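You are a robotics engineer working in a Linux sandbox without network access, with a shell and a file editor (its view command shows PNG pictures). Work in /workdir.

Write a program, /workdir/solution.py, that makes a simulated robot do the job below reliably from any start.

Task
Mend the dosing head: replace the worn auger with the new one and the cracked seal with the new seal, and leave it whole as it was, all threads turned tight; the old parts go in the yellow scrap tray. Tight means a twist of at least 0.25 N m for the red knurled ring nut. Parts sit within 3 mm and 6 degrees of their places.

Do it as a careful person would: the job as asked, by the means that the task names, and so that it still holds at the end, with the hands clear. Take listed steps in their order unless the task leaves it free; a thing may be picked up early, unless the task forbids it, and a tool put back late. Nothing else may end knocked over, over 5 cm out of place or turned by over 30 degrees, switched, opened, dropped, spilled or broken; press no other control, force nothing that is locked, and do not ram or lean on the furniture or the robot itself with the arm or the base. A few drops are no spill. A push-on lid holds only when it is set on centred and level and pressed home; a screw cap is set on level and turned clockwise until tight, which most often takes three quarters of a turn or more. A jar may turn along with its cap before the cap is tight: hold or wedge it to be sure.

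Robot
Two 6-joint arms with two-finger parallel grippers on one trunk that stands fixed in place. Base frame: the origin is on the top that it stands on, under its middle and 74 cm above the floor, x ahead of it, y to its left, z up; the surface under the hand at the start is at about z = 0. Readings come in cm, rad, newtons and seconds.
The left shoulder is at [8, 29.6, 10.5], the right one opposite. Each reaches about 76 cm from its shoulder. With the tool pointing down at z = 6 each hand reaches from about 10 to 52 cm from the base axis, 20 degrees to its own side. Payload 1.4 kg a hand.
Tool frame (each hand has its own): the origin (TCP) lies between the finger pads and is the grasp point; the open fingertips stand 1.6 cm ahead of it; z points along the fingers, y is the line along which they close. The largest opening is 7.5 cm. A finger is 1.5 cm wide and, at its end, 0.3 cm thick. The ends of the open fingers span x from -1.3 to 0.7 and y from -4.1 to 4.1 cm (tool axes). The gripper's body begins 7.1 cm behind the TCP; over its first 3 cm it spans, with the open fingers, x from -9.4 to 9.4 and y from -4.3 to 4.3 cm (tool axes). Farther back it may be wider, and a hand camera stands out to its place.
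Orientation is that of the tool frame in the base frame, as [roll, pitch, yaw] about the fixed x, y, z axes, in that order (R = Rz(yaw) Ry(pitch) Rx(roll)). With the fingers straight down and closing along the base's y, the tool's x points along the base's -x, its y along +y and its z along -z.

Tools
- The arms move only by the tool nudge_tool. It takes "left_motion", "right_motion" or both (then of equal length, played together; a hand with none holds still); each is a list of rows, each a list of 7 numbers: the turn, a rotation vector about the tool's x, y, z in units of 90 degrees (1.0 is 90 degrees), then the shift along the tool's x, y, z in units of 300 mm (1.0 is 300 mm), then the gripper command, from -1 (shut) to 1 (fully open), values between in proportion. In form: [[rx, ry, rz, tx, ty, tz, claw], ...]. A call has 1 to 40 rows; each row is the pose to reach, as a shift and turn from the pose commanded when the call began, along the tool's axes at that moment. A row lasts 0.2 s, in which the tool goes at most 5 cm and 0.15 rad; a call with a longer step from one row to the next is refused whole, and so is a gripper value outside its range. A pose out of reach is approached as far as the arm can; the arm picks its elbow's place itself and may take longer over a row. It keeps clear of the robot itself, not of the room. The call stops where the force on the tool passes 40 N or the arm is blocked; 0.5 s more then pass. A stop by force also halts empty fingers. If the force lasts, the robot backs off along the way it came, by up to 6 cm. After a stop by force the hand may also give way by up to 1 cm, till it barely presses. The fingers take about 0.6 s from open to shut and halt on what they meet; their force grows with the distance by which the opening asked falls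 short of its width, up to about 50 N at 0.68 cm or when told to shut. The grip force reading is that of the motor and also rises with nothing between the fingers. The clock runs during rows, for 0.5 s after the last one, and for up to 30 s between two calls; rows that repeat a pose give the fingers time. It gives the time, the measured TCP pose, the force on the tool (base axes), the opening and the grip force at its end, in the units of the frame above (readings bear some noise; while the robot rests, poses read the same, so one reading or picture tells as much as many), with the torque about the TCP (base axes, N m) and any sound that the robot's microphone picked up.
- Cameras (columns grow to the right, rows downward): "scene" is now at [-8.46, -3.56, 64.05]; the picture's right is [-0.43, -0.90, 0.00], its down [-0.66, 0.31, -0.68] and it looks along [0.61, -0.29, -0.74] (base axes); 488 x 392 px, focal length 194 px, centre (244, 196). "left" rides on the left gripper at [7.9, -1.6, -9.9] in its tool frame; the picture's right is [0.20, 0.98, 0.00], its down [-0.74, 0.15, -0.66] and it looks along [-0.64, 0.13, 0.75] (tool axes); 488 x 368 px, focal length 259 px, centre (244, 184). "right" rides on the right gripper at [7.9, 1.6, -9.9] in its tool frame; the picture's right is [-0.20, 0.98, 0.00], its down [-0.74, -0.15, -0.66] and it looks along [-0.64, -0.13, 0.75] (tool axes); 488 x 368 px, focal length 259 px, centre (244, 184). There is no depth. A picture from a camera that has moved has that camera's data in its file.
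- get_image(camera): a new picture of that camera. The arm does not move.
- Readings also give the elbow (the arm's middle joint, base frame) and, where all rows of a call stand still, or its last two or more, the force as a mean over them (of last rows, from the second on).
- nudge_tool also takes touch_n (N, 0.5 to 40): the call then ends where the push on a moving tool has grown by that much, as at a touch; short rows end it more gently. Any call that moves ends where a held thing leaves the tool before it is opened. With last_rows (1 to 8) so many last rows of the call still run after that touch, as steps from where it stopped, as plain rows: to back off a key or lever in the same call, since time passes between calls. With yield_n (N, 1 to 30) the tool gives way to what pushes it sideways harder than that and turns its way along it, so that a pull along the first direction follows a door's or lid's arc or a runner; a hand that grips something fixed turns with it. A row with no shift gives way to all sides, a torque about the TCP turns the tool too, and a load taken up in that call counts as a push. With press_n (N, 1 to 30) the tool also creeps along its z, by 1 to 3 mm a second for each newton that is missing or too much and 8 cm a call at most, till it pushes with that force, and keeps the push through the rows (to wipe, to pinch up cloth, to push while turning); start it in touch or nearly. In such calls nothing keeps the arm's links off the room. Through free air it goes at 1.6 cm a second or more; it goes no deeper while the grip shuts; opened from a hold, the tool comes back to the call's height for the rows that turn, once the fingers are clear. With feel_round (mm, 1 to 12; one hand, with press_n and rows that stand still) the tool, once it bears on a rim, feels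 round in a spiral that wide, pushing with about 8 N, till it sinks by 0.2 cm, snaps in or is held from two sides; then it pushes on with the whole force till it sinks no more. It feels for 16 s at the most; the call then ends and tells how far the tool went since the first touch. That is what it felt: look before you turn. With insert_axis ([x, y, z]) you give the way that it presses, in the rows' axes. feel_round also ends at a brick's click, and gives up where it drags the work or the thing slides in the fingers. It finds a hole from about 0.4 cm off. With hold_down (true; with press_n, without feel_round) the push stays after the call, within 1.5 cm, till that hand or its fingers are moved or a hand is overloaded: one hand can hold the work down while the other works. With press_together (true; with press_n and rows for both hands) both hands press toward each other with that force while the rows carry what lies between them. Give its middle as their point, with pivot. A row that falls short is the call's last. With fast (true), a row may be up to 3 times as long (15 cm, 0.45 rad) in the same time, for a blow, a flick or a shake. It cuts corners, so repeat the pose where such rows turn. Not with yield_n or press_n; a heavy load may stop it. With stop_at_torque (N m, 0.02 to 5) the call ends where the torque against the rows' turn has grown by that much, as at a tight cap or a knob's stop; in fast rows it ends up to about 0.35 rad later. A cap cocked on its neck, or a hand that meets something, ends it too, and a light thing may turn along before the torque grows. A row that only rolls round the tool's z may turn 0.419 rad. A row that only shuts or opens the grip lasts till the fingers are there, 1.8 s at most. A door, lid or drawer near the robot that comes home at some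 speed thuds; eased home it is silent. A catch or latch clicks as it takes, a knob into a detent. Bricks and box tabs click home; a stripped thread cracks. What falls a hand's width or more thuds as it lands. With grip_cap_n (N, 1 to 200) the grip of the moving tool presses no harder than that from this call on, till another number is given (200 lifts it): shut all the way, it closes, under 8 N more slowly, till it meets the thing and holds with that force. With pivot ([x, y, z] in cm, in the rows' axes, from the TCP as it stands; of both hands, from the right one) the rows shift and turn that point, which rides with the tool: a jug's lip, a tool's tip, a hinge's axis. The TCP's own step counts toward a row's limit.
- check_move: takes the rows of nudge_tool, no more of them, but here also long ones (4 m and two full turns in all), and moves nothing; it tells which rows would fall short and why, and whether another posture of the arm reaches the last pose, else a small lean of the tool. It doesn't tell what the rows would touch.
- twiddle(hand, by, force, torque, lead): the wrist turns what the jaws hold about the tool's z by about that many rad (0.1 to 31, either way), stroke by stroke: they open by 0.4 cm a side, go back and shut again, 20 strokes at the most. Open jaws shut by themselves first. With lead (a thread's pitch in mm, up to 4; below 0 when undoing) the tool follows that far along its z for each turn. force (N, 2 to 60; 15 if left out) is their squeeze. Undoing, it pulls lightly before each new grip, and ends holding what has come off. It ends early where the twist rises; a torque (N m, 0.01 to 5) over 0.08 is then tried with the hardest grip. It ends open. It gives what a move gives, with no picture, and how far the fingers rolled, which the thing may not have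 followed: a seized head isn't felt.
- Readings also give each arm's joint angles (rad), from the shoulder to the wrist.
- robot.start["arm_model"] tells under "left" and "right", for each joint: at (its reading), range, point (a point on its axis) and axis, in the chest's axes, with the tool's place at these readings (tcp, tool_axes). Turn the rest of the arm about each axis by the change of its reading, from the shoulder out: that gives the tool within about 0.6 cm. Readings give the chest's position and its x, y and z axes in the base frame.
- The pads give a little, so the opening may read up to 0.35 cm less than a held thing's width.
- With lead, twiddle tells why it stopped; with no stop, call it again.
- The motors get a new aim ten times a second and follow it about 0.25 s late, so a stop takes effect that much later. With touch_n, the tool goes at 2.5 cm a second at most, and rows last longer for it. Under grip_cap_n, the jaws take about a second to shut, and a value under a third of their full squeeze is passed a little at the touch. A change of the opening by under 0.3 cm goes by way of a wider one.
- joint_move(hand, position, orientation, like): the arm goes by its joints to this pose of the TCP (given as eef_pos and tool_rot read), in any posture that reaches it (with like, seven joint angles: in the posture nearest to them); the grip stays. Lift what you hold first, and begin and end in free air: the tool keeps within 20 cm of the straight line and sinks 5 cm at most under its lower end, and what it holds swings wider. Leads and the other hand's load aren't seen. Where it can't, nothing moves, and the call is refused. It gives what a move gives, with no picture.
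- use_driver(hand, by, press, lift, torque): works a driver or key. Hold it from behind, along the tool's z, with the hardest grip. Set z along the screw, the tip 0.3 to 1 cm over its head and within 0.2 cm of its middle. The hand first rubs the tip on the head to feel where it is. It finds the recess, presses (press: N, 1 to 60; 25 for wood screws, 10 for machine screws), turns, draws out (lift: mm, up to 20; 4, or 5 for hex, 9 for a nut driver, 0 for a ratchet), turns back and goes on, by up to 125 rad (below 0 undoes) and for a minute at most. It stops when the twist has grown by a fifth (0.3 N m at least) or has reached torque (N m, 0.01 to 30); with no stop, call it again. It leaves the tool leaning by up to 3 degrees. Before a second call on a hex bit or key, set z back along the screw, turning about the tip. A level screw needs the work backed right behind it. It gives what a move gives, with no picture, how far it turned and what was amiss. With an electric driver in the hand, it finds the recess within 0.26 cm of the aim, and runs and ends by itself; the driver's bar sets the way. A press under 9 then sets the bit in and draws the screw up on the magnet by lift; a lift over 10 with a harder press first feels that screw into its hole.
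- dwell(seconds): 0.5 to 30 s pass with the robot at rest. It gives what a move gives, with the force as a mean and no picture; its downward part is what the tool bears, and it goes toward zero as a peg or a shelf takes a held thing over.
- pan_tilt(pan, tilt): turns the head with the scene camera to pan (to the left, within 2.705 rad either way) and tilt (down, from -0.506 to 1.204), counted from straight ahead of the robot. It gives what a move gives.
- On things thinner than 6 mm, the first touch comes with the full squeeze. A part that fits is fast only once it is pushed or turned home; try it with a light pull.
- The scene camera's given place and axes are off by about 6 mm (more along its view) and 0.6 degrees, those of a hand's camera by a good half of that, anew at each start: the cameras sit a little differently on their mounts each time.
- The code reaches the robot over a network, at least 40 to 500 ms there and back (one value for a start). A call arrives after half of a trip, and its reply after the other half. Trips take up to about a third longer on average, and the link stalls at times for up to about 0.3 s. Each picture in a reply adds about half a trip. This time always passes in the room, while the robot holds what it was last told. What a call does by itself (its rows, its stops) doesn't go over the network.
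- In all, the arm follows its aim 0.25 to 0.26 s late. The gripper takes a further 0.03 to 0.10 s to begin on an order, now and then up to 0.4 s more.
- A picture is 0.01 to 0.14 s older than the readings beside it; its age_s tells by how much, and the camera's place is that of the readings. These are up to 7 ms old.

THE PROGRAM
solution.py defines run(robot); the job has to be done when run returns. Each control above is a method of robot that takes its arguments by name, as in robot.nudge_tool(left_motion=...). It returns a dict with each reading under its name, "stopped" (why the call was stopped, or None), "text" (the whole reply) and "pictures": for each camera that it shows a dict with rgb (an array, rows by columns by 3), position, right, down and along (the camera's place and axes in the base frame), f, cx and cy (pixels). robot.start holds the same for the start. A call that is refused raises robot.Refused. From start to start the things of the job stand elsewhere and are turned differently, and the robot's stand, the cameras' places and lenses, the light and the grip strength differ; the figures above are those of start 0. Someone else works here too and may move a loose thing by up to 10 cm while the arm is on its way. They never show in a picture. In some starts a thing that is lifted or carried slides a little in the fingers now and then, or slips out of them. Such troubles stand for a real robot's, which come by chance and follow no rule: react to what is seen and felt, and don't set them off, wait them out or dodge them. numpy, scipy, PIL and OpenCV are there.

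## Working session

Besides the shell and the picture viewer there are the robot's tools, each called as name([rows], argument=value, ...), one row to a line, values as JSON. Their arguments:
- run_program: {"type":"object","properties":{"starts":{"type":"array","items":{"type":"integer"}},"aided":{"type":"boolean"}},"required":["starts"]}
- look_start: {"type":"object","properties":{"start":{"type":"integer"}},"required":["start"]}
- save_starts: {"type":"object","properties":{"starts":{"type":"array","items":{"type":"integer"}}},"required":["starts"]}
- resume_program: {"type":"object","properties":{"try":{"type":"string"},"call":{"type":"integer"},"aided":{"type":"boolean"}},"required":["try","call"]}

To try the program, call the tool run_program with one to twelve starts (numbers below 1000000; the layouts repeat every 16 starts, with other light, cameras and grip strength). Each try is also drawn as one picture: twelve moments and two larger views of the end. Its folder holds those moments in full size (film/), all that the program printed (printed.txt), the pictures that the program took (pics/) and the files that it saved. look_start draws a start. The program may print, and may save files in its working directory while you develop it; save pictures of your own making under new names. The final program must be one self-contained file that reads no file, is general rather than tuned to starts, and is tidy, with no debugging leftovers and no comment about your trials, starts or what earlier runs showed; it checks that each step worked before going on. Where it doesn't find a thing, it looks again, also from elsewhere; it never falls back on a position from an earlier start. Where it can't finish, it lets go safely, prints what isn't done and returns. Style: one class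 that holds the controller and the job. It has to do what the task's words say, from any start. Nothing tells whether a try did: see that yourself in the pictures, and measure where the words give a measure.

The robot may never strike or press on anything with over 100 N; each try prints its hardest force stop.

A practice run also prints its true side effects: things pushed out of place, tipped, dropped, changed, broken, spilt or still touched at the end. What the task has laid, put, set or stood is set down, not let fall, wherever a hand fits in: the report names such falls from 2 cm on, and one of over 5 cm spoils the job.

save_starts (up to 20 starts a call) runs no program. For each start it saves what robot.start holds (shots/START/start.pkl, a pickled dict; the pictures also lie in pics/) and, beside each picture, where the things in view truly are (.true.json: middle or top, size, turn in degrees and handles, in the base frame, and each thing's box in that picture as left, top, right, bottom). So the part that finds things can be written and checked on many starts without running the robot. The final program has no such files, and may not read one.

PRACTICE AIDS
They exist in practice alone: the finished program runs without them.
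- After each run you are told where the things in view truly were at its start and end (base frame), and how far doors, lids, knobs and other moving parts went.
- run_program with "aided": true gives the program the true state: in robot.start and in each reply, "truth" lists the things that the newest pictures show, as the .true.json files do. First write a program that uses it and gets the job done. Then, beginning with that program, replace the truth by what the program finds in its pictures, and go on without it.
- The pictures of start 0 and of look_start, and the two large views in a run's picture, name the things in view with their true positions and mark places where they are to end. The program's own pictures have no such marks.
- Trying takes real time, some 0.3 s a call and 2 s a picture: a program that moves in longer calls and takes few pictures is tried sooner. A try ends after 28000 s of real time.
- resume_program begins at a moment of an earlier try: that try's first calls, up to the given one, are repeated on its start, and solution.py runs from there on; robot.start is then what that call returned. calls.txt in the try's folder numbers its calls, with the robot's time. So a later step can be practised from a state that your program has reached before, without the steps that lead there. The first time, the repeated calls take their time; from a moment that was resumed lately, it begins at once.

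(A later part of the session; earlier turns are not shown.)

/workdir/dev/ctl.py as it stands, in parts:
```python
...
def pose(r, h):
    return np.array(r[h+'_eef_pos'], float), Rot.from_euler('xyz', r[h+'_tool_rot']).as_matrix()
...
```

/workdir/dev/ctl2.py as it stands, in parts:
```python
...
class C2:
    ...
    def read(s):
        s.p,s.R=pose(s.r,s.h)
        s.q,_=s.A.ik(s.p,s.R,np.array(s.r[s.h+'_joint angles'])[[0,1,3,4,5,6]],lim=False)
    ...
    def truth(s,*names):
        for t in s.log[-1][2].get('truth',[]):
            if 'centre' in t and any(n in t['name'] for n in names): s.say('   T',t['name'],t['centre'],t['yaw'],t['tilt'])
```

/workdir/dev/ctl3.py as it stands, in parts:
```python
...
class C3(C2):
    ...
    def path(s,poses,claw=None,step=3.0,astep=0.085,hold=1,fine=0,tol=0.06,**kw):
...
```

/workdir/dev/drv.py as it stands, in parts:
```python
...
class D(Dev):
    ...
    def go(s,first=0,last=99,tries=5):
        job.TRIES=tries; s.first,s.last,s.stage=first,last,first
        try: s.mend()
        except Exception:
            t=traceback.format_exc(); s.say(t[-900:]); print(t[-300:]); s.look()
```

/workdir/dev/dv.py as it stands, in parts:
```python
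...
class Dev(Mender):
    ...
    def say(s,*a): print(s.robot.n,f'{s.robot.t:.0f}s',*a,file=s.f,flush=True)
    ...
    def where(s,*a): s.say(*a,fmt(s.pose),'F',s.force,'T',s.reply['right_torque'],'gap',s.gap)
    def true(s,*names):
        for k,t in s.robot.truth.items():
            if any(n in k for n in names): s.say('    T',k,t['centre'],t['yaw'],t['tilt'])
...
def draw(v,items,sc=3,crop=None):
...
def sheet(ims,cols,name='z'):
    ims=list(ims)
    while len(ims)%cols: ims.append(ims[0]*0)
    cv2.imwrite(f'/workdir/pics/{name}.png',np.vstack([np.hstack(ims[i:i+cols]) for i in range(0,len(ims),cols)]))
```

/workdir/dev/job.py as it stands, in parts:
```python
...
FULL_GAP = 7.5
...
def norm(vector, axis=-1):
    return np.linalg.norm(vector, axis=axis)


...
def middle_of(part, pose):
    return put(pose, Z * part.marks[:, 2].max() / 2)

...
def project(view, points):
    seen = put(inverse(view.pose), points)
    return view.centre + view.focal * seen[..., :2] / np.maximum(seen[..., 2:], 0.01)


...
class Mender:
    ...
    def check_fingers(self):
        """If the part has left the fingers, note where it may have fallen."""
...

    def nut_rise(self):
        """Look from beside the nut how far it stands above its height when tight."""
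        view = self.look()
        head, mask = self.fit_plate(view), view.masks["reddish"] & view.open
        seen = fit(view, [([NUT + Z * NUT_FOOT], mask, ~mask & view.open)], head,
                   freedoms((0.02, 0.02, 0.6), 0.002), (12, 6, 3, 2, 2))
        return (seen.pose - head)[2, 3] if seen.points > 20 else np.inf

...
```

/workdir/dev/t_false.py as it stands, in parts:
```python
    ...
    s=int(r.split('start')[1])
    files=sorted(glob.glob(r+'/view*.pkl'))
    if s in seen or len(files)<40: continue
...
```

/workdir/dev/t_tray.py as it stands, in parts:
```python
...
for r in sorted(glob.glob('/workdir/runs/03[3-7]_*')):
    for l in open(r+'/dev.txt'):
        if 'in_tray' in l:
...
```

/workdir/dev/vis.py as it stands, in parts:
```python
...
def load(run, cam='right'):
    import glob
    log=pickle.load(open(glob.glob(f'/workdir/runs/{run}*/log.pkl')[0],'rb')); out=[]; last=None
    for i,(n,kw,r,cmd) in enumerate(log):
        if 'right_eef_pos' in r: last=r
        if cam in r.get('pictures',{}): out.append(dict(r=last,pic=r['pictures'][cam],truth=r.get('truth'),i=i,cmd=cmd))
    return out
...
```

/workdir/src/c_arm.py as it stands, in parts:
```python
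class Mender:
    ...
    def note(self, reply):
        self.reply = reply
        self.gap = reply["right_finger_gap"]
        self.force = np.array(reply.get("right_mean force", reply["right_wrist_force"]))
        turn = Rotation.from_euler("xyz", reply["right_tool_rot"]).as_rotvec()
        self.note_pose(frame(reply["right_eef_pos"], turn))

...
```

View /workdir/runs/040_start60/film.png

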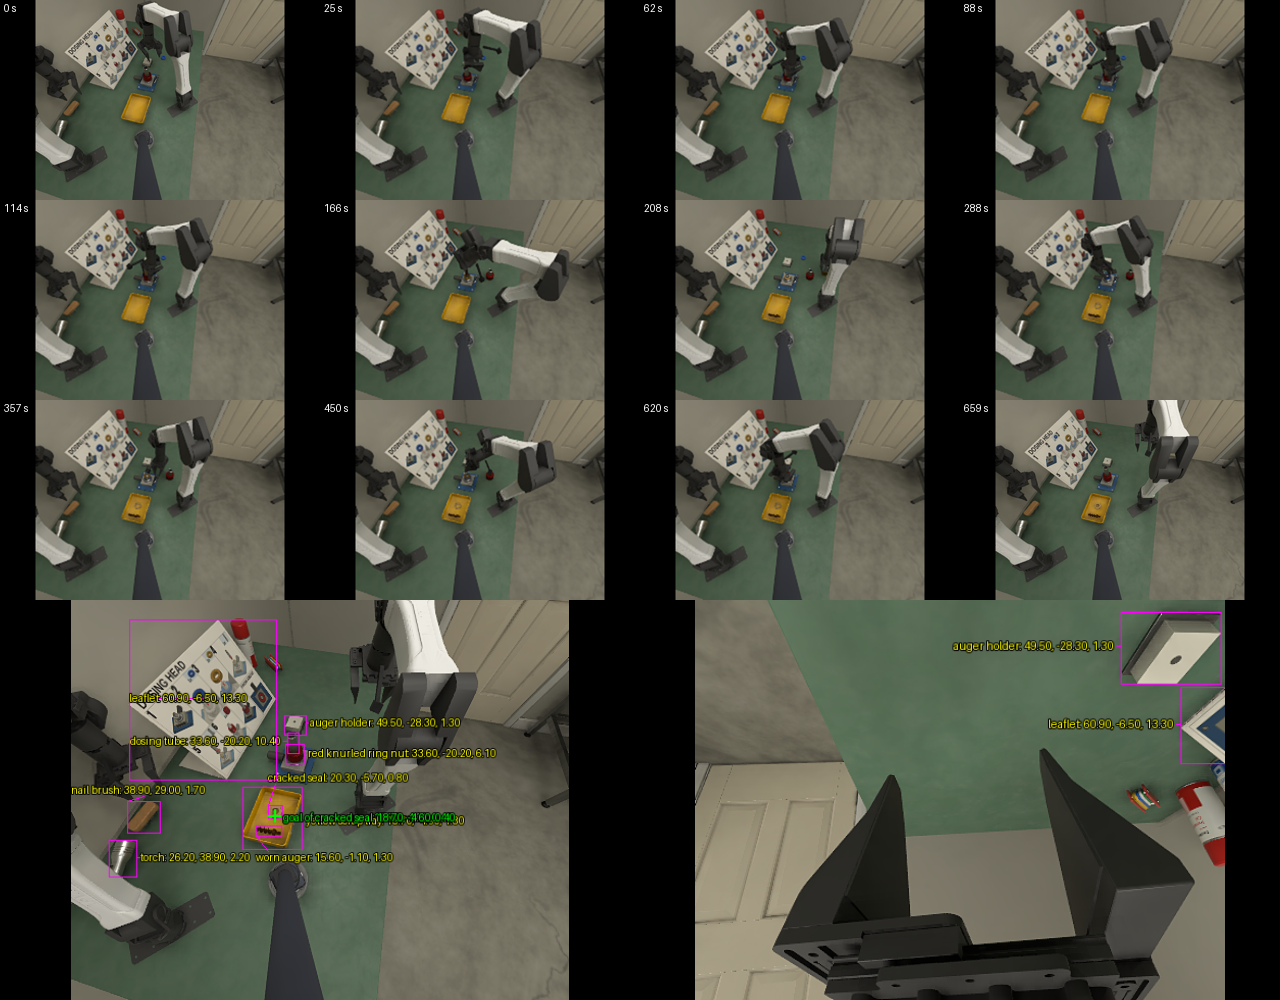

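run_program(starts=[51,52,53,54,55,56], aided=true)

```text
start 51: the program ran to its end; ended at 697 s after 344 calls; force stops 0; side effects: none; picture: runs/041_start51/film.png
truly, at the start (base frame, cm): new seal middle [25.7, -36.6, 0.4], turned 88.0 degrees; dosing tube middle [33.6, -20.2, 10.4], turned -45.0 degrees; new auger middle [48.2, -16.1, 1.0], turned -97.0 degrees; red knurled ring nut middle [33.6, -20.2, 6.1], turned -45.0 degrees; yellow scrap tray top [18.7, -4.6, 0.4], turned -45.0 degrees; auger holder middle [49.5, -28.3, 1.3], turned -45.0 degrees; nail brush middle [38.9, 29.0, 1.7], turned -53.0 degrees; torch middle [26.2, 38.9, 2.2], turned -31.0 degrees; yellow scrap tray middle [18.7, -4.6, 1.8], turned -45.0 degrees; leaflet middle [56.2, 0.2, 13.3], turned -50.0 degrees
truly, at the end (base frame, cm): dosing tube middle [33.6, -20.1, 10.4], turned -54.0 degrees; red knurled ring nut middle [33.6, -20.2, 6.1], turned 115.0 degrees; worn auger middle [15.6, -1.3, 1.3], turned -43.0 degrees; cracked seal middle [19.8, -6.2, 0.8], turned -15.0 degrees; yellow scrap tray top [18.7, -4.6, 0.4], turned -45.0 degrees; nail brush middle [38.9, 29.0, 1.7], turned -53.0 degrees; torch middle [26.2, 38.9, 2.2], turned -31.0 degrees; yellow scrap tray middle [18.7, -4.6, 1.8], turned -45.0 degrees; auger holder middle [49.5, -28.3, 1.3], turned -45.0 degrees; leaflet middle [56.2, 0.2, 13.3], turned -50.0 degrees
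The dosing head is mended.

start 52: the program ran to its end; ended at 629 s after 344 calls; force stops 0; side effects: none; picture: runs/041_start52/film.png
truly, at the start (base frame, cm): new seal middle [38.4, -37.8, 0.4], turned -51.0 degrees; dosing tube middle [33.6, -20.2, 10.4], turned -45.0 degrees; new auger middle [59.4, -31.7, 1.0], turned -68.0 degrees; red knurled ring nut middle [33.6, -20.2, 6.1], turned -45.0 degrees; yellow scrap tray top [18.7, -4.6, 0.4], turned -45.0 degrees; nail brush middle [38.9, 29.0, 1.7], turned -53.0 degrees; auger holder middle [50.7, -30.0, 1.3], turned -68.0 degrees; torch middle [26.2, 38.9, 2.2], turned -31.0 degrees; leaflet middle [57.3, -6.4, 13.3], turned -33.0 degrees; yellow scrap tray middle [18.7, -4.6, 1.8], turned -45.0 degrees
truly, at the end (base frame, cm): dosing tube middle [33.6, -20.2, 10.4], turned -51.0 degrees; red knurled ring nut middle [33.6, -20.2, 6.1], turned 89.0 degrees; worn auger middle [17.2, -1.2, 1.3], turned -43.0 degrees; cracked seal middle [21.5, -5.9, 0.8], turned -19.0 degrees; yellow scrap tray top [18.7, -4.6, 0.4], turned -45.0 degrees; nail brush middle [38.9, 29.0, 1.7], turned -53.0 degrees; torch middle [26.2, 38.9, 2.2], turned -31.0 degrees; auger holder middle [50.7, -30.0, 1.3], turned -68.0 degrees; leaflet middle [57.3, -6.4, 13.3], turned -33.0 degrees; yellow scrap tray middle [18.7, -4.6, 1.8], turned -45.0 degrees
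The dosing head is mended.

start 53: the program ran to its end; ended at 598 s after 339 calls; force stops 0; side effects: none; picture: runs/041_start53/film.png
truly, at the start (base frame, cm): new seal middle [42.3, -16.1, 0.4], turned 66.0 degrees; dosing tube middle [33.6, -20.2, 10.4], turned -45.0 degrees; new auger middle [53.9, -36.9, 1.0], turned 121.0 degrees; red knurled ring nut middle [33.6, -20.2, 6.1], turned -45.0 degrees; yellow scrap tray top [18.7, -4.6, 0.4], turned -45.0 degrees; nail brush middle [38.9, 29.0, 1.7], turned -53.0 degrees; auger holder middle [49.8, -28.9, 1.3], turned -8.0 degrees; torch middle [26.2, 38.9, 2.2], turned -31.0 degrees; leaflet middle [56.3, -3.2, 13.3], turned -53.0 degrees; yellow scrap tray middle [18.7, -4.6, 1.8], turned -45.0 degrees
truly, at the end (base frame, cm): dosing tube middle [33.6, -20.2, 10.4], turned -56.0 degrees; red knurled ring nut middle [33.6, -20.2, 6.1], turned 47.0 degrees; worn auger middle [17.4, -0.7, 1.3], turned -44.0 degrees; cracked seal middle [22.1, -5.5, 0.8], turned -17.0 degrees; yellow scrap tray top [18.7, -4.6, 0.4], turned -45.0 degrees; nail brush middle [38.9, 29.0, 1.7], turned -53.0 degrees; torch middle [26.2, 38.9, 2.2], turned -31.0 degrees; leaflet middle [56.3, -3.2, 13.3], turned -53.0 degrees; auger holder middle [49.8, -28.9, 1.3], turned -8.0 degrees; yellow scrap tray middle [18.7, -4.6, 1.8], turned -45.0 degrees
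The dosing head is mended.

start 54: the program ran to its end; ended at 576 s after 337 calls; force stops 0; side effects: none; picture: runs/041_start54/film.png
truly, at the start (base frame, cm): new seal middle [43.0, -33.9, 0.4], turned 50.0 degrees; dosing tube middle [33.6, -20.2, 10.4], turned -45.0 degrees; new auger middle [42.4, -41.2, 1.0], turned 128.0 degrees; red knurled ring nut middle [33.6, -20.2, 6.1], turned -45.0 degrees; yellow scrap tray top [18.7, -4.6, 0.4], turned -45.0 degrees; nail brush middle [38.9, 29.0, 1.7], turned -53.0 degrees; auger holder middle [49.5, -28.3, 1.3], turned -45.0 degrees; torch middle [26.2, 38.9, 2.2], turned -31.0 degrees; leaflet middle [54.6, -7.1, 13.3], turned -35.0 degrees; yellow scrap tray middle [18.7, -4.6, 1.8], turned -45.0 degrees
truly, at the end (base frame, cm): dosing tube middle [33.6, -20.2, 10.4], turned -43.0 degrees; red knurled ring nut middle [33.6, -20.2, 6.1], turned 82.0 degrees; worn auger middle [13.6, -0.8, 1.4], turned -45.0 degrees; cracked seal middle [19.0, -5.1, 0.8], turned -17.0 degrees; yellow scrap tray top [18.7, -4.6, 0.4], turned -45.0 degrees; nail brush middle [38.9, 29.0, 1.7], turned -53.0 degrees; torch middle [26.2, 38.9, 2.2], turned -31.0 degrees; leaflet middle [54.6, -7.1, 13.3], turned -35.0 degrees; auger holder middle [49.5, -28.3, 1.3], turned -45.0 degrees; yellow scrap tray middle [18.7, -4.6, 1.8], turned -45.0 degrees
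The dosing head is mended.

start 55: the program ran to its end; ended at 700 s after 350 calls; force stops 0; side effects: none; picture: runs/041_start55/film.png
truly, at the start (base frame, cm): new seal middle [44.6, -15.1, 0.4], turned 55.0 degrees; dosing tube middle [33.6, -20.2, 10.4], turned -45.0 degrees; new auger middle [39.9, -42.6, 1.0], turned 118.0 degrees; red knurled ring nut middle [33.6, -20.2, 6.1], turned -45.0 degrees; yellow scrap tray top [18.7, -4.6, 0.4], turned -45.0 degrees; nail brush middle [38.9, 29.0, 1.7], turned -53.0 degrees; auger holder middle [49.5, -28.3, 1.3], turned -45.0 degrees; torch middle [26.2, 38.9, 2.2], turned -31.0 degrees; leaflet middle [54.9, -2.8, 13.3], turned -44.0 degrees; yellow scrap tray middle [18.7, -4.6, 1.8], turned -45.0 degrees
truly, at the end (base frame, cm): dosing tube middle [33.6, -20.1, 10.4], turned -82.0 degrees; red knurled ring nut middle [33.6, -20.2, 6.1], turned 86.0 degrees; worn auger middle [15.8, -2.8, 1.4], turned -48.0 degrees; cracked seal middle [20.0, -6.3, 0.8], turned -17.0 degrees; yellow scrap tray top [18.7, -4.6, 0.4], turned -45.0 degrees; nail brush middle [38.9, 29.0, 1.7], turned -53.0 degrees; torch middle [26.2, 38.9, 2.2], turned -31.0 degrees; leaflet middle [54.9, -2.8, 13.3], turned -44.0 degrees; auger holder middle [49.5, -28.3, 1.3], turned -45.0 degrees; yellow scrap tray middle [18.7, -4.6, 1.8], turned -45.0 degrees
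The dosing head is mended.

start 56: the program ran to its end; ended at 600 s after 327 calls; force stops 0; side effects: none; picture: runs/041_start56/film.png
truly, at the start (base frame, cm): new seal middle [34.2, -43.5, 0.4], turned 163.0 degrees; dosing tube middle [33.6, -20.2, 10.4], turned -45.0 degrees; new auger middle [57.5, -32.3, 1.0], turned -91.0 degrees; red knurled ring nut middle [33.6, -20.2, 6.1], turned -45.0 degrees; yellow scrap tray top [18.7, -4.6, 0.4], turned -45.0 degrees; nail brush middle [38.9, 29.0, 1.7], turned -53.0 degrees; auger holder middle [49.5, -28.3, 1.3], turned -45.0 degrees; torch middle [26.2, 38.9, 2.2], turned -31.0 degrees; leaflet middle [54.9, -5.4, 13.3], turned -45.0 degrees; yellow scrap tray middle [18.7, -4.6, 1.8], turned -45.0 degrees
truly, at the end (base frame, cm): dosing tube middle [33.6, -20.1, 10.4], turned -93.0 degrees; red knurled ring nut middle [33.6, -20.2, 6.1], turned 117.0 degrees; worn auger middle [15.3, -2.8, 1.3], turned -43.0 degrees; cracked seal middle [20.0, -7.4, 0.8], turned -17.0 degrees; yellow scrap tray top [18.7, -4.6, 0.4], turned -45.0 degrees; nail brush middle [38.9, 29.0, 1.7], turned -53.0 degrees; torch middle [26.2, 38.9, 2.2], turned -31.0 degrees; leaflet middle [54.9, -5.4, 13.3], turned -45.0 degrees; auger holder middle [49.5, -28.3, 1.3], turned -45.0 degrees; yellow scrap tray middle [18.7, -4.6, 1.8], turned -45.0 degrees
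The dosing head is mended.
```

```bash
cd /workdir/dev; cat > rep.py <<'E'
from dv import *
import re
for r in sorted(sum([glob.glob('/workdir/runs/'+a+'*') for a in sys.argv[1:]],[])):
    L=open(r+'/dev.txt').read().splitlines(); n=lambda l:int(l.split()[0])
    saved={int(l.split()[-1]):n(l) for l in L if 'SAVED' in l}
    def count(w,a,b): return sum(1 for l in L if f' {w} ' in l and l[0].isdigit() and saved.get(a,0)<n(l)<=saved.get(b,9999))
    T={}
    for f in sorted(glob.glob(r+'/view*.pkl')):
        k=int(f[-7:-4])
        if saved.get(8,0)-1<=k<=saved.get(8,0)+12 or saved.get(7,0)-1<=k<=saved.get(7,0):
            T.update(pickle.load(open(f,'rb'))['view'].truth)
    inner=' '.join(f"{k.split()[1][:4]}{T[k]['centre']}/{T[k]['tilt']}" for k in('new seal','brass backing ring','new auger') if k in T).replace(', ',' ')
    fine=[l for l in L if ' fine ' in l]
    print(r[-11:],'calls',[saved.get(i,0)-saved.get(i-1,0) for i in range(1,10)],'lands',[count('land',i-1,i) for i in(6,7,8)],'bears',[count('bear',i-1,i) for i in(6,7,8)],'fine',len(fine),fine[-1].split(',')[-1] if fine else '',[l.split()[-1] for l in L if 'nut_rise' in l],inner)
    for l in L:
        if any(w in l for w in('SETBACK','SOUND','Traceback','Error')) or ('STOP' in l) or 'hold False' in l: print('     ',l[:200])
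E
python rep.py 041
```

```text
041_start51 calls [15, 74, 14, 16, 19, 26, 31, 60, 88] lands [1, 2, 1] bears [2, 3, 12] fine 12  0.59] ['0.61', '0.00'] seal[33.6 -20.1 5.6]/0 back[33.6 -20.2 6.4]/0 auge[33.6 -20.2 9.5]/0
041_start52 calls [15, 78, 15, 16, 18, 30, 25, 62, 84] lands [1, 1, 1] bears [3, 2, 13] fine 8  0.56] ['0.59', '0.04'] seal[33.6 -20.1 5.6]/0 back[33.6 -20.2 6.4]/0 auge[33.6 -20.2 9.5]/0
041_start53 calls [15, 75, 16, 17, 18, 32, 27, 52, 86] lands [2, 1, 1] bears [4, 2, 2] fine 10  0.58] ['0.59', '0.03'] seal[33.6 -20.2 5.6]/0 back[33.6 -20.1 6.4]/0 auge[33.6 -20.2 9.5]/0
041_start54 calls [15, 74, 15, 17, 20, 27, 27, 53, 88] lands [1, 1, 1] bears [2, 2, 4] fine 13  0.59] ['0.60', '-0.02'] seal[33.6 -20.1 5.6]/0 back[33.6 -20.1 6.4]/0 auge[33.6 -20.1 9.5]/0
041_start55 calls [15, 75, 15, 17, 19, 27, 27, 69, 85] lands [1, 1, 1] bears [2, 2, 20] fine 10  0.57] ['0.57', '-0.01'] seal[33.6 -20.1 5.6]/0 back[33.6 -20.1 6.4]/0 auge[33.6 -20.2 9.5]/0
041_start56 calls [15, 74, 15, 16, 19, 28, 28, 45, 86] lands [1, 1, 1] bears [2, 3, 2] fine 9  0.59] ['0.57', '-0.00'] seal[33.6 -20.2 5.6]/0 back[33.6 -20.1 6.4]/0 auge[33.6 -20.2 9.5]/0
```

```bash
cd /workdir/dev; python - <<'E'
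from dv import *
r='/workdir/runs/041_start56'; ims=[]
for f in sorted(glob.glob(r+'/view*.pkl')):
    d=pickle.load(open(f,'rb')); v=d['view']
    if v.camera!='right' or 'dosing tube' not in v.truth: continue
    c=np.array(v.truth['dosing tube']['centre']); u=project(v,c)
    if 60<u[0]<430 and 50<u[1]<320 and norm(c-v.pose[:3,3])<24:
        v.rgb=np.float32(v.rgb); v.camera='right'; ims.append(draw(v,[],2,(c,80)))
print(len(ims)); sheet(ims[:8],4)
E
```

```text
16
```

View /workdir/pics/z.png

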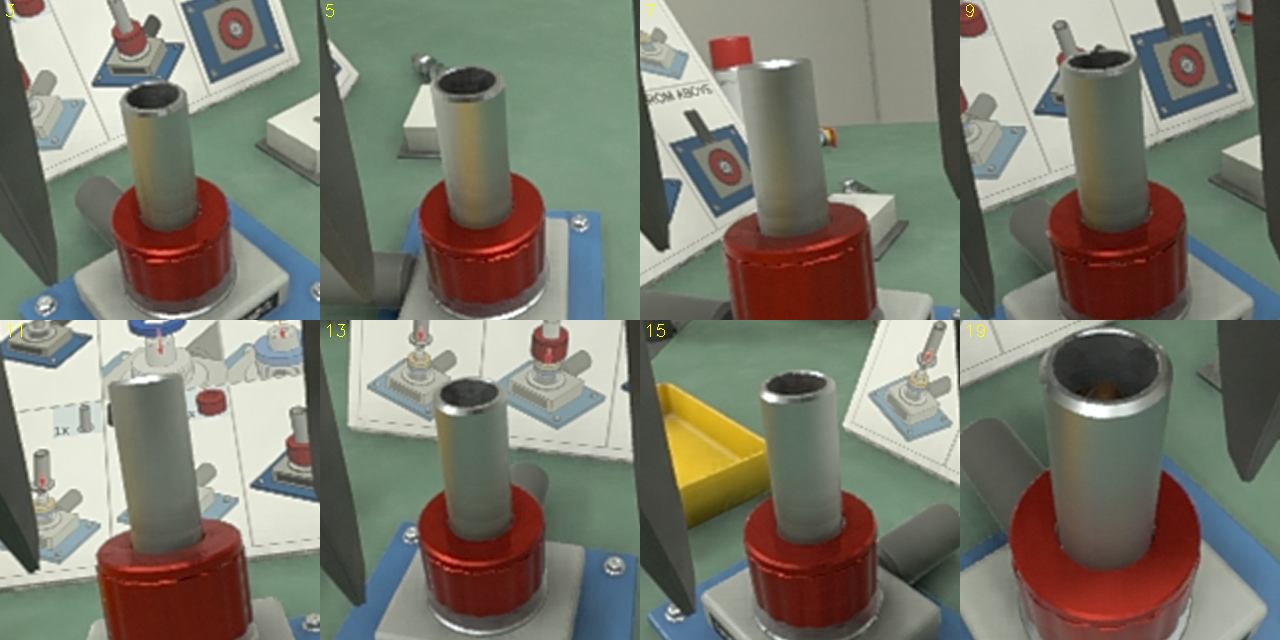

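```bash
cd /workdir; grep -l "left the tool" runs/*/moves.txt runs/*/dev.txt runs/*/printed.txt 2>/dev/null | tr '\n' ' '; echo; grep -h "left the tool" runs/*/moves.txt | cut -c1-150; grep -E "slipped|no longer|dropped" runs/*/dev.txt runs/*/printed.txt | cut -c1-200; ls runs | wc -l; cd dev; python - <<'E'
from dv import *
for r in sorted(glob.glob('/workdir/runs/03[0-9]*')+glob.glob('/workdir/runs/04*')):
    last={}; out=[]
    for f in sorted(glob.glob(r+'/view*.pkl')):
        d=pickle.load(open(f,'rb')); v=d['view']; held=d.get('held'); 
        for k,t in v.truth.items():
            c=np.array(t['centre'])
            if k in last and c[2]<2 and last[k][1][2]<2 and norm(c-last[k][1])>2.0: out.append((k[:9],last[k][0],v.n,last[k][1][:2].tolist(),c[:2].tolist()))
            last[k]=(v.n,c)
    if out: print(r[-11:],out)
E
```

```text
runs/024_start0/moves.txt runs/028_start26/moves.txt runs/029_start26/moves.txt runs/033_start34/moves.txt runs/033_start38/moves.txt runs/037_start44/moves.txt runs/024_start0/dev.txt runs/028_start26/dev.txt runs/029_start26/dev.txt runs/037_start44/dev.txt runs/029_start26/printed.txt 
114 nudge_tool 217s [33.59, -15.26, 11.49] [-3.075, 0.059, -2.635] F [-1.5, -2.3, -0.5] T [0.08, 0.15, -0.07] gap 0.0 39.1 stopped in row 10 (right ha
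85 nudge_tool 193s [24.75, -45.36, 4.78] [-3.122, -0.005, 2.405] F [0.31, -0.1, 1.13] T [0.02, -0.01, 0.0] gap 0.0 38.9 stopped in row 19 (right hand)
85 nudge_tool 183s [30.3, -38.21, 10.52] [-3.122, -0.007, 2.758] F [-2.2, 1.9, -0.4] T [-0.11, 0.06, 0.08] gap 0.0 37.6 stopped in row 10 (right hand)
80 nudge_tool 145s [34.4, -16.54, 7.78] [-3.079, 0.18, -1.628] F [-3.2, 0.1, -0.4] T [0.03, 0.06, 0.02] gap 2.36 0.3 stopped in row 11 (right hand): t
106 nudge_tool 188s [36.51, -19.53, 8.37] [-3.114, 0.129, -2.892] F [0.7, -0.8, 0.5] T [0.02, -0.02, 0.0] gap 3.08 0.8 stopped in row 7 (right hand): 
110 nudge_tool 194s [36.93, -19.33, 8.06] [-3.045, 0.122, -2.646] F [0.4, 1.8, -1.0] T [-0.03, 0.01, -0.06] gap 1.33 0.1 stopped in row 8 (right hand)
154 nudge_tool 282s [31.89, -18.01, 7.28] [3.084, 0.153, -0.981] F [-0.4, 1.8, 0.1] T [0.0, -0.02, 0.04] gap 1.58 0.3 stopped in row 11 (right hand): 
91 nudge_tool 154s [36.07, -19.2, 7.76] [3.122, 0.126, -2.793] F [1.1, 0.5, -1.2] T [0.07, 0.15, -0.04] gap 3.56 0.1 stopped in row 7 (right hand): th
runs/033_start34/dev.txt:354 574s SETBACK the brass ring is no longer where it was ['pick_ring', 'close_on']
runs/036_start42/dev.txt:198 335s SETBACK the new auger is no longer where it was ['pick_auger', 'close_on']
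runs/036_start49/dev.txt:193 330s SETBACK the new auger is no longer where it was ['pick_auger', 'close_on']
runs/033_start34/printed.txt:Trying to put the brass ring back: the brass ring is no longer where it was
runs/036_start42/printed.txt:Trying to fit the new auger: the new auger is no longer where it was
runs/036_start49/printed.txt:Trying to fit the new auger: the new auger is no longer where it was
95
033_start34 [('brass bac', 352, 354, [40.5, -34.4], [35.0, -38.2])]
036_start49 [('new auger', 190, 193, [39.4, -30.9], [44.0, -35.3])]
```

```bash
cd /workdir; cat >> dev/drv.py <<'E'
class Dropper(D):
    """Test harness: loses the held part once in mid-travel, in the steps listed."""
    DROPS=()
    def travel(s,goal):
        s.armed=s.held is not None and s.stage in s.DROPS
        try: super().travel(goal)
        finally: s.armed=False
    def track(s,way,*a,**k):
        if getattr(s,'armed',False):
            s.armed=False; s.DROPS=[d for d in s.DROPS if d!=s.stage]
            f=np.random.default_rng(int(abs(s.head[0,3])*1e4)+s.stage).uniform(*s.SHARE)
            super().track(way[:max(1,int(len(way)*f))],*a,**k); s.where('INJECTED DROP',s.held.name)
            o=min(1,2*(s.held.width+1.2)/FULL_GAP-1)
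            s.note(s.robot.nudge_tool(right_motion=[[0]*6+[o]]*4+[[0]*6+[-1]]*4)); s.check_fingers()
        return super().track(way,*a,**k)
    SHARE=(0.2,0.8)
    def locate(s,part):
        s.say('locate',part.name,None if part.pose is None else middle_of(part,part.pose))
        try: v=super().locate(part)
        finally: s.true(part.name[:9])
        s.say('found',middle_of(part,part.pose)); return v
E
cat > solution.py <<'E'
import sys; sys.path.insert(0, '/workdir/dev')
from drv import *
def run(robot):
    m=Dropper(robot); m.DROPS=[2,3,4,5,6,7]; m.go(0,8,tries=8)
E
```

```text
(no output)
```

run_program(starts=[57,59,61,63], aided=true)

```text
start 57: the program ran to its end; ended at 588 s after 295 calls; force stops 0; side effects: dh auger old was dropped, not set down; picture: runs/042_start57/film.png
truly, at the start (base frame, cm): new seal middle [56.3, -35.6, 0.4], turned 76.0 degrees; dosing tube middle [33.6, -20.2, 10.4], turned -45.0 degrees; new auger middle [47.1, -17.4, 1.0], turned 147.0 degrees; red knurled ring nut middle [33.6, -20.2, 6.1], turned -45.0 degrees; yellow scrap tray top [18.7, -4.6, 0.4], turned -45.0 degrees; nail brush middle [38.9, 29.0, 1.7], turned -53.0 degrees; auger holder middle [49.5, -28.3, 1.3], turned -45.0 degrees; torch middle [26.2, 38.9, 2.2], turned -31.0 degrees; leaflet middle [61.1, -5.1, 13.3], turned -49.0 degrees; yellow scrap tray middle [18.7, -4.6, 1.8], turned -45.0 degrees
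truly, at the end (base frame, cm): new seal middle [56.3, -35.6, 0.4], turned 76.0 degrees; brass backing ring middle [33.6, -20.2, 6.4], turned -44.0 degrees; dosing tube middle [28.6, -35.9, 3.6], turned -77.0 degrees; new auger middle [47.1, -17.4, 1.0], turned 147.0 degrees; red knurled ring nut middle [28.5, -35.9, 1.7], turned 69.0 degrees; worn auger middle [44.5, -5.0, 1.0], turned 174.0 degrees; yellow scrap tray top [18.8, -4.5, 0.4], turned -45.0 degrees; nail brush middle [38.9, 29.0, 1.7], turned -53.0 degrees; torch middle [26.2, 38.9, 2.2], turned -31.0 degrees; auger holder middle [49.5, -28.3, 1.3], turned -45.0 degrees; leaflet middle [61.1, -5.1, 13.3], turned -49.0 degrees; yellow scrap tray middle [18.8, -4.5, 1.8], turned -45.0 degrees
Trying to scrap the worn auger: the worn auger has slipped out of the fingers
Trying to scrap the worn auger: the worn auger was not found
Trying to scrap the worn auger: the worn auger was not found
Trying to scrap the worn auger: the worn auger was not found
Trying to scrap the worn auger: the worn auger was not found
Trying to scrap the worn auger: the worn auger was not found
Trying to scrap the worn auger: the worn auger was not found
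Trying to scrap the worn auger: the worn auger was not found
Not done: scrap the worn auger; take off the brass ring; scrap the cracked seal; fit the new seal; put the brass ring back; fit the new auger

start 59: the program ran to its end; ended at 712 s after 402 calls; force stops 0; side effects: dh seal old was dropped, not set down; dh auger old was dropped, not set down; picture: runs/042_start59/film.png
truly, at the start (base frame, cm): new seal middle [46.7, -17.3, 0.4], turned -174.0 degrees; dosing tube middle [33.6, -20.2, 10.4], turned -45.0 degrees; new auger middle [54.6, -37.5, 1.0], turned -75.0 degrees; red knurled ring nut middle [33.6, -20.2, 6.1], turned -45.0 degrees; yellow scrap tray top [18.7, -4.6, 0.4], turned -45.0 degrees; nail brush middle [38.9, 29.0, 1.7], turned -53.0 degrees; auger holder middle [45.8, -38.1, 1.3], turned -37.0 degrees; torch middle [26.2, 38.9, 2.2], turned -31.0 degrees; leaflet middle [61.6, -4.6, 13.3], turned -40.0 degrees; yellow scrap tray middle [18.7, -4.6, 1.8], turned -45.0 degrees
truly, at the end (base frame, cm): brass backing ring middle [33.6, -20.1, 6.4], turned -57.0 degrees; dosing tube middle [30.2, -35.8, 3.6], turned -78.0 degrees; new auger middle [33.6, -20.2, 9.5], turned 135.0 degrees; red knurled ring nut middle [30.1, -35.7, 1.7], turned 65.0 degrees; worn auger middle [13.5, -3.8, 1.4], turned 55.0 degrees; cracked seal middle [23.2, -4.5, 0.8], turned -18.0 degrees; yellow scrap tray top [18.9, -4.4, 0.4], turned -45.0 degrees; nail brush middle [38.9, 29.0, 1.7], turned -53.0 degrees; torch middle [26.2, 38.9, 2.2], turned -31.0 degrees; auger holder middle [45.8, -38.1, 1.3], turned -37.0 degrees; yellow scrap tray middle [18.9, -4.4, 1.8], turned -45.0 degrees; leaflet middle [61.6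, -4.6, 13.3], turned -40.0 degrees
Trying to scrap the worn auger: the worn auger has slipped out of the fingers
Trying to take off the brass ring: the brass ring has slipped out of the fingers
Trying to take off the brass ring: the brass ring has slipped out of the fingers
Trying to scrap the cracked seal: the cracked seal has slipped out of the fingers
Trying to fit the new seal: the new seal has slipped out of the fingers
Trying to fit the new seal: the new seal would not go over the spigot
Trying to put the brass ring back: the brass ring has slipped out of the fingers
Trying to put the brass ring back: the brass ring would not go over the spigot
Trying to fit the new auger: the new auger has slipped out of the fingers
The dosing head is mended.

start 61: the program ran to its end; ended at 791 s after 423 calls; force stops 0; side effects: dh auger old was dropped, not set down; picture: runs/042_start61/film.png
truly, at the start (base frame, cm): new seal middle [32.2, -37.9, 0.4], turned 27.0 degrees; dosing tube middle [33.6, -20.2, 10.4], turned -45.0 degrees; new auger middle [44.8, -37.2, 1.0], turned 135.0 degrees; red knurled ring nut middle [33.6, -20.2, 6.1], turned -45.0 degrees; yellow scrap tray top [18.7, -4.6, 0.4], turned -45.0 degrees; nail brush middle [38.9, 29.0, 1.7], turned -53.0 degrees; auger holder middle [49.5, -28.3, 1.3], turned -45.0 degrees; torch middle [26.2, 38.9, 2.2], turned -31.0 degrees; leaflet middle [55.1, -5.7, 13.3], turned -30.0 degrees; yellow scrap tray middle [18.7, -4.6, 1.8], turned -45.0 degrees
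truly, at the end (base frame, cm): brass backing ring middle [33.6, -20.2, 6.4], turned 5.0 degrees; dosing tube middle [25.6, -44.7, 3.6], turned -102.0 degrees; new auger middle [33.6, -20.1, 9.5], turned 44.0 degrees; red knurled ring nut middle [25.5, -44.6, 1.7], turned -12.0 degrees; worn auger middle [19.3, -10.7, 1.3], turned 73.0 degrees; cracked seal middle [21.5, -5.2, 0.8], turned -20.0 degrees; yellow scrap tray top [18.8, -4.6, 0.4], turned -45.0 degrees; nail brush middle [38.9, 29.0, 1.7], turned -53.0 degrees; torch middle [26.2, 38.9, 2.2], turned -31.0 degrees; leaflet middle [55.1, -5.7, 13.3], turned -30.0 degrees; auger holder middle [49.5, -28.3, 1.3], turned -45.0 degrees; yellow scrap tray middle [18.8, -4.6, 1.8], turned -45.0 degrees
Trying to scrap the worn auger: the worn auger has slipped out of the fingers
Trying to take off the brass ring: the brass ring has slipped out of the fingers
Trying to scrap the cracked seal: the cracked seal has slipped out of the fingers
Trying to fit the new seal: the new seal has slipped out of the fingers
Trying to put the brass ring back: the brass ring has slipped out of the fingers
Trying to put the brass ring back: the brass ring is no longer where it was
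Trying to put the brass ring back: the brass ring was not found
Trying to put the brass ring back: the brass ring is no longer where it was
Trying to put the brass ring back: the brass ring is no longer where it was
Trying to put the brass ring back: the brass ring is no longer where it was
Trying to put the brass ring back: the brass ring is no longer where it was
Trying to fit the new auger: the new auger has slipped out of the fingers
The dosing head is mended.

start 63: the program ran to its end; ended at 627 s after 355 calls; force stops 0; side effects: none; picture: runs/042_start63/film.png
truly, at the start (base frame, cm): new seal middle [54.3, -40.6, 0.4], turned 24.0 degrees; dosing tube middle [33.6, -20.2, 10.4], turned -45.0 degrees; new auger middle [40.2, -33.7, 1.0], turned -174.0 degrees; red knurled ring nut middle [33.6, -20.2, 6.1], turned -45.0 degrees; yellow scrap tray top [18.7, -4.6, 0.4], turned -45.0 degrees; nail brush middle [38.9, 29.0, 1.7], turned -53.0 degrees; auger holder middle [49.5, -28.3, 1.3], turned -45.0 degrees; torch middle [26.2, 38.9, 2.2], turned -31.0 degrees; leaflet middle [59.9, -8.7, 13.3], turned -50.0 degrees; yellow scrap tray middle [18.7, -4.6, 1.8], turned -45.0 degrees
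truly, at the end (base frame, cm): brass backing ring middle [33.6, -20.1, 6.4], turned -23.0 degrees; dosing tube middle [29.7, -35.3, 3.6], turned -77.0 degrees; new auger middle [33.6, -20.2, 9.5], turned 136.0 degrees; red knurled ring nut middle [29.6, -35.3, 1.7], turned 55.0 degrees; worn auger middle [16.4, -1.5, 1.4], turned -46.0 degrees; cracked seal middle [20.1, -5.9, 0.8], turned -164.0 degrees; yellow scrap tray top [18.3, -4.3, 0.4], turned -45.0 degrees; nail brush middle [38.9, 29.0, 1.7], turned -53.0 degrees; torch middle [26.2, 38.9, 2.2], turned -31.0 degrees; auger holder middle [49.5, -28.3, 1.3], turned -45.0 degrees; yellow scrap tray middle [18.3, -4.3, 1.8], turned -45.0 degrees; leaflet middle [59.9, -8.7, 13.3], turned -50.0 degrees
Trying to scrap the worn auger: the worn auger has slipped out of the fingers
Trying to take off the brass ring: the brass ring has slipped out of the fingers
Trying to scrap the cracked seal: the cracked seal has slipped out of the fingers
Trying to fit the new seal: the new seal has slipped out of the fingers
Trying to put the brass ring back: the brass ring has slipped out of the fingers
Trying to fit the new auger: the new auger has slipped out of the fingers
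The dosing head is mended.
```

```bash
cd /workdir; ls; ls src dev; wc -l src/*.py dev/job.py; ls runs | tail -20
```

```text
dev
pics
runs
shots
solution.py
src
src_033
src_038
start0
dev:
__pycache__
a1.py
a10.pkl
a10.py
a2.py
a3.py
a4.pkl
a4.py
a5.pkl
a5.py
a6.pkl
a6.py
a7.py
a8.py
a9.py
build.sh
col.py
crop.py
ctl.py
ctl2.py
ctl3.py
driver.py
drv.py
dv.py
e1.py
e2.py
ed.py
f1.py
f2.py
good_040.py
job.py
k1.py
kin.py
lay.py
q.py
q2.py
r1.py
r2.py
r3.py
rep.py
sheet.py
show.py
sol_rings.py
t1.py
t10.py
t2.pkl
t2.py
t3.py
t4.py
t5.py
t6.py
t7.py
t8.py
t9.py
t_f2.py
t_false.py
t_nut.py
t_tray.py
t_tray2.py
tips.py
v0.py
v1.pkl
v1.py
v2.pkl
v2.py
v3.py
v4.py
v5.py
vis.py

src:
a_base.py
a_parts.py
b_pic.py
c_arm.py
d_see.py
e_find.py
f_handle.py
g_job.py
   112 src/a_base.py
    55 src/a_parts.py
   191 src/b_pic.py
   252 src/c_arm.py
   144 src/d_see.py
   176 src/e_find.py
   316 src/f_handle.py
   205 src/g_job.py
  1451 dev/job.py
  2902 total
037_start26
037_start44
037_start45
037_start48
038_start44
039_start41
039_start44
039_start45
040_start50
040_start60
041_start51
041_start52
041_start53
041_start54
041_start55
041_start56
042_start57
042_start59
042_start61
042_start63
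```

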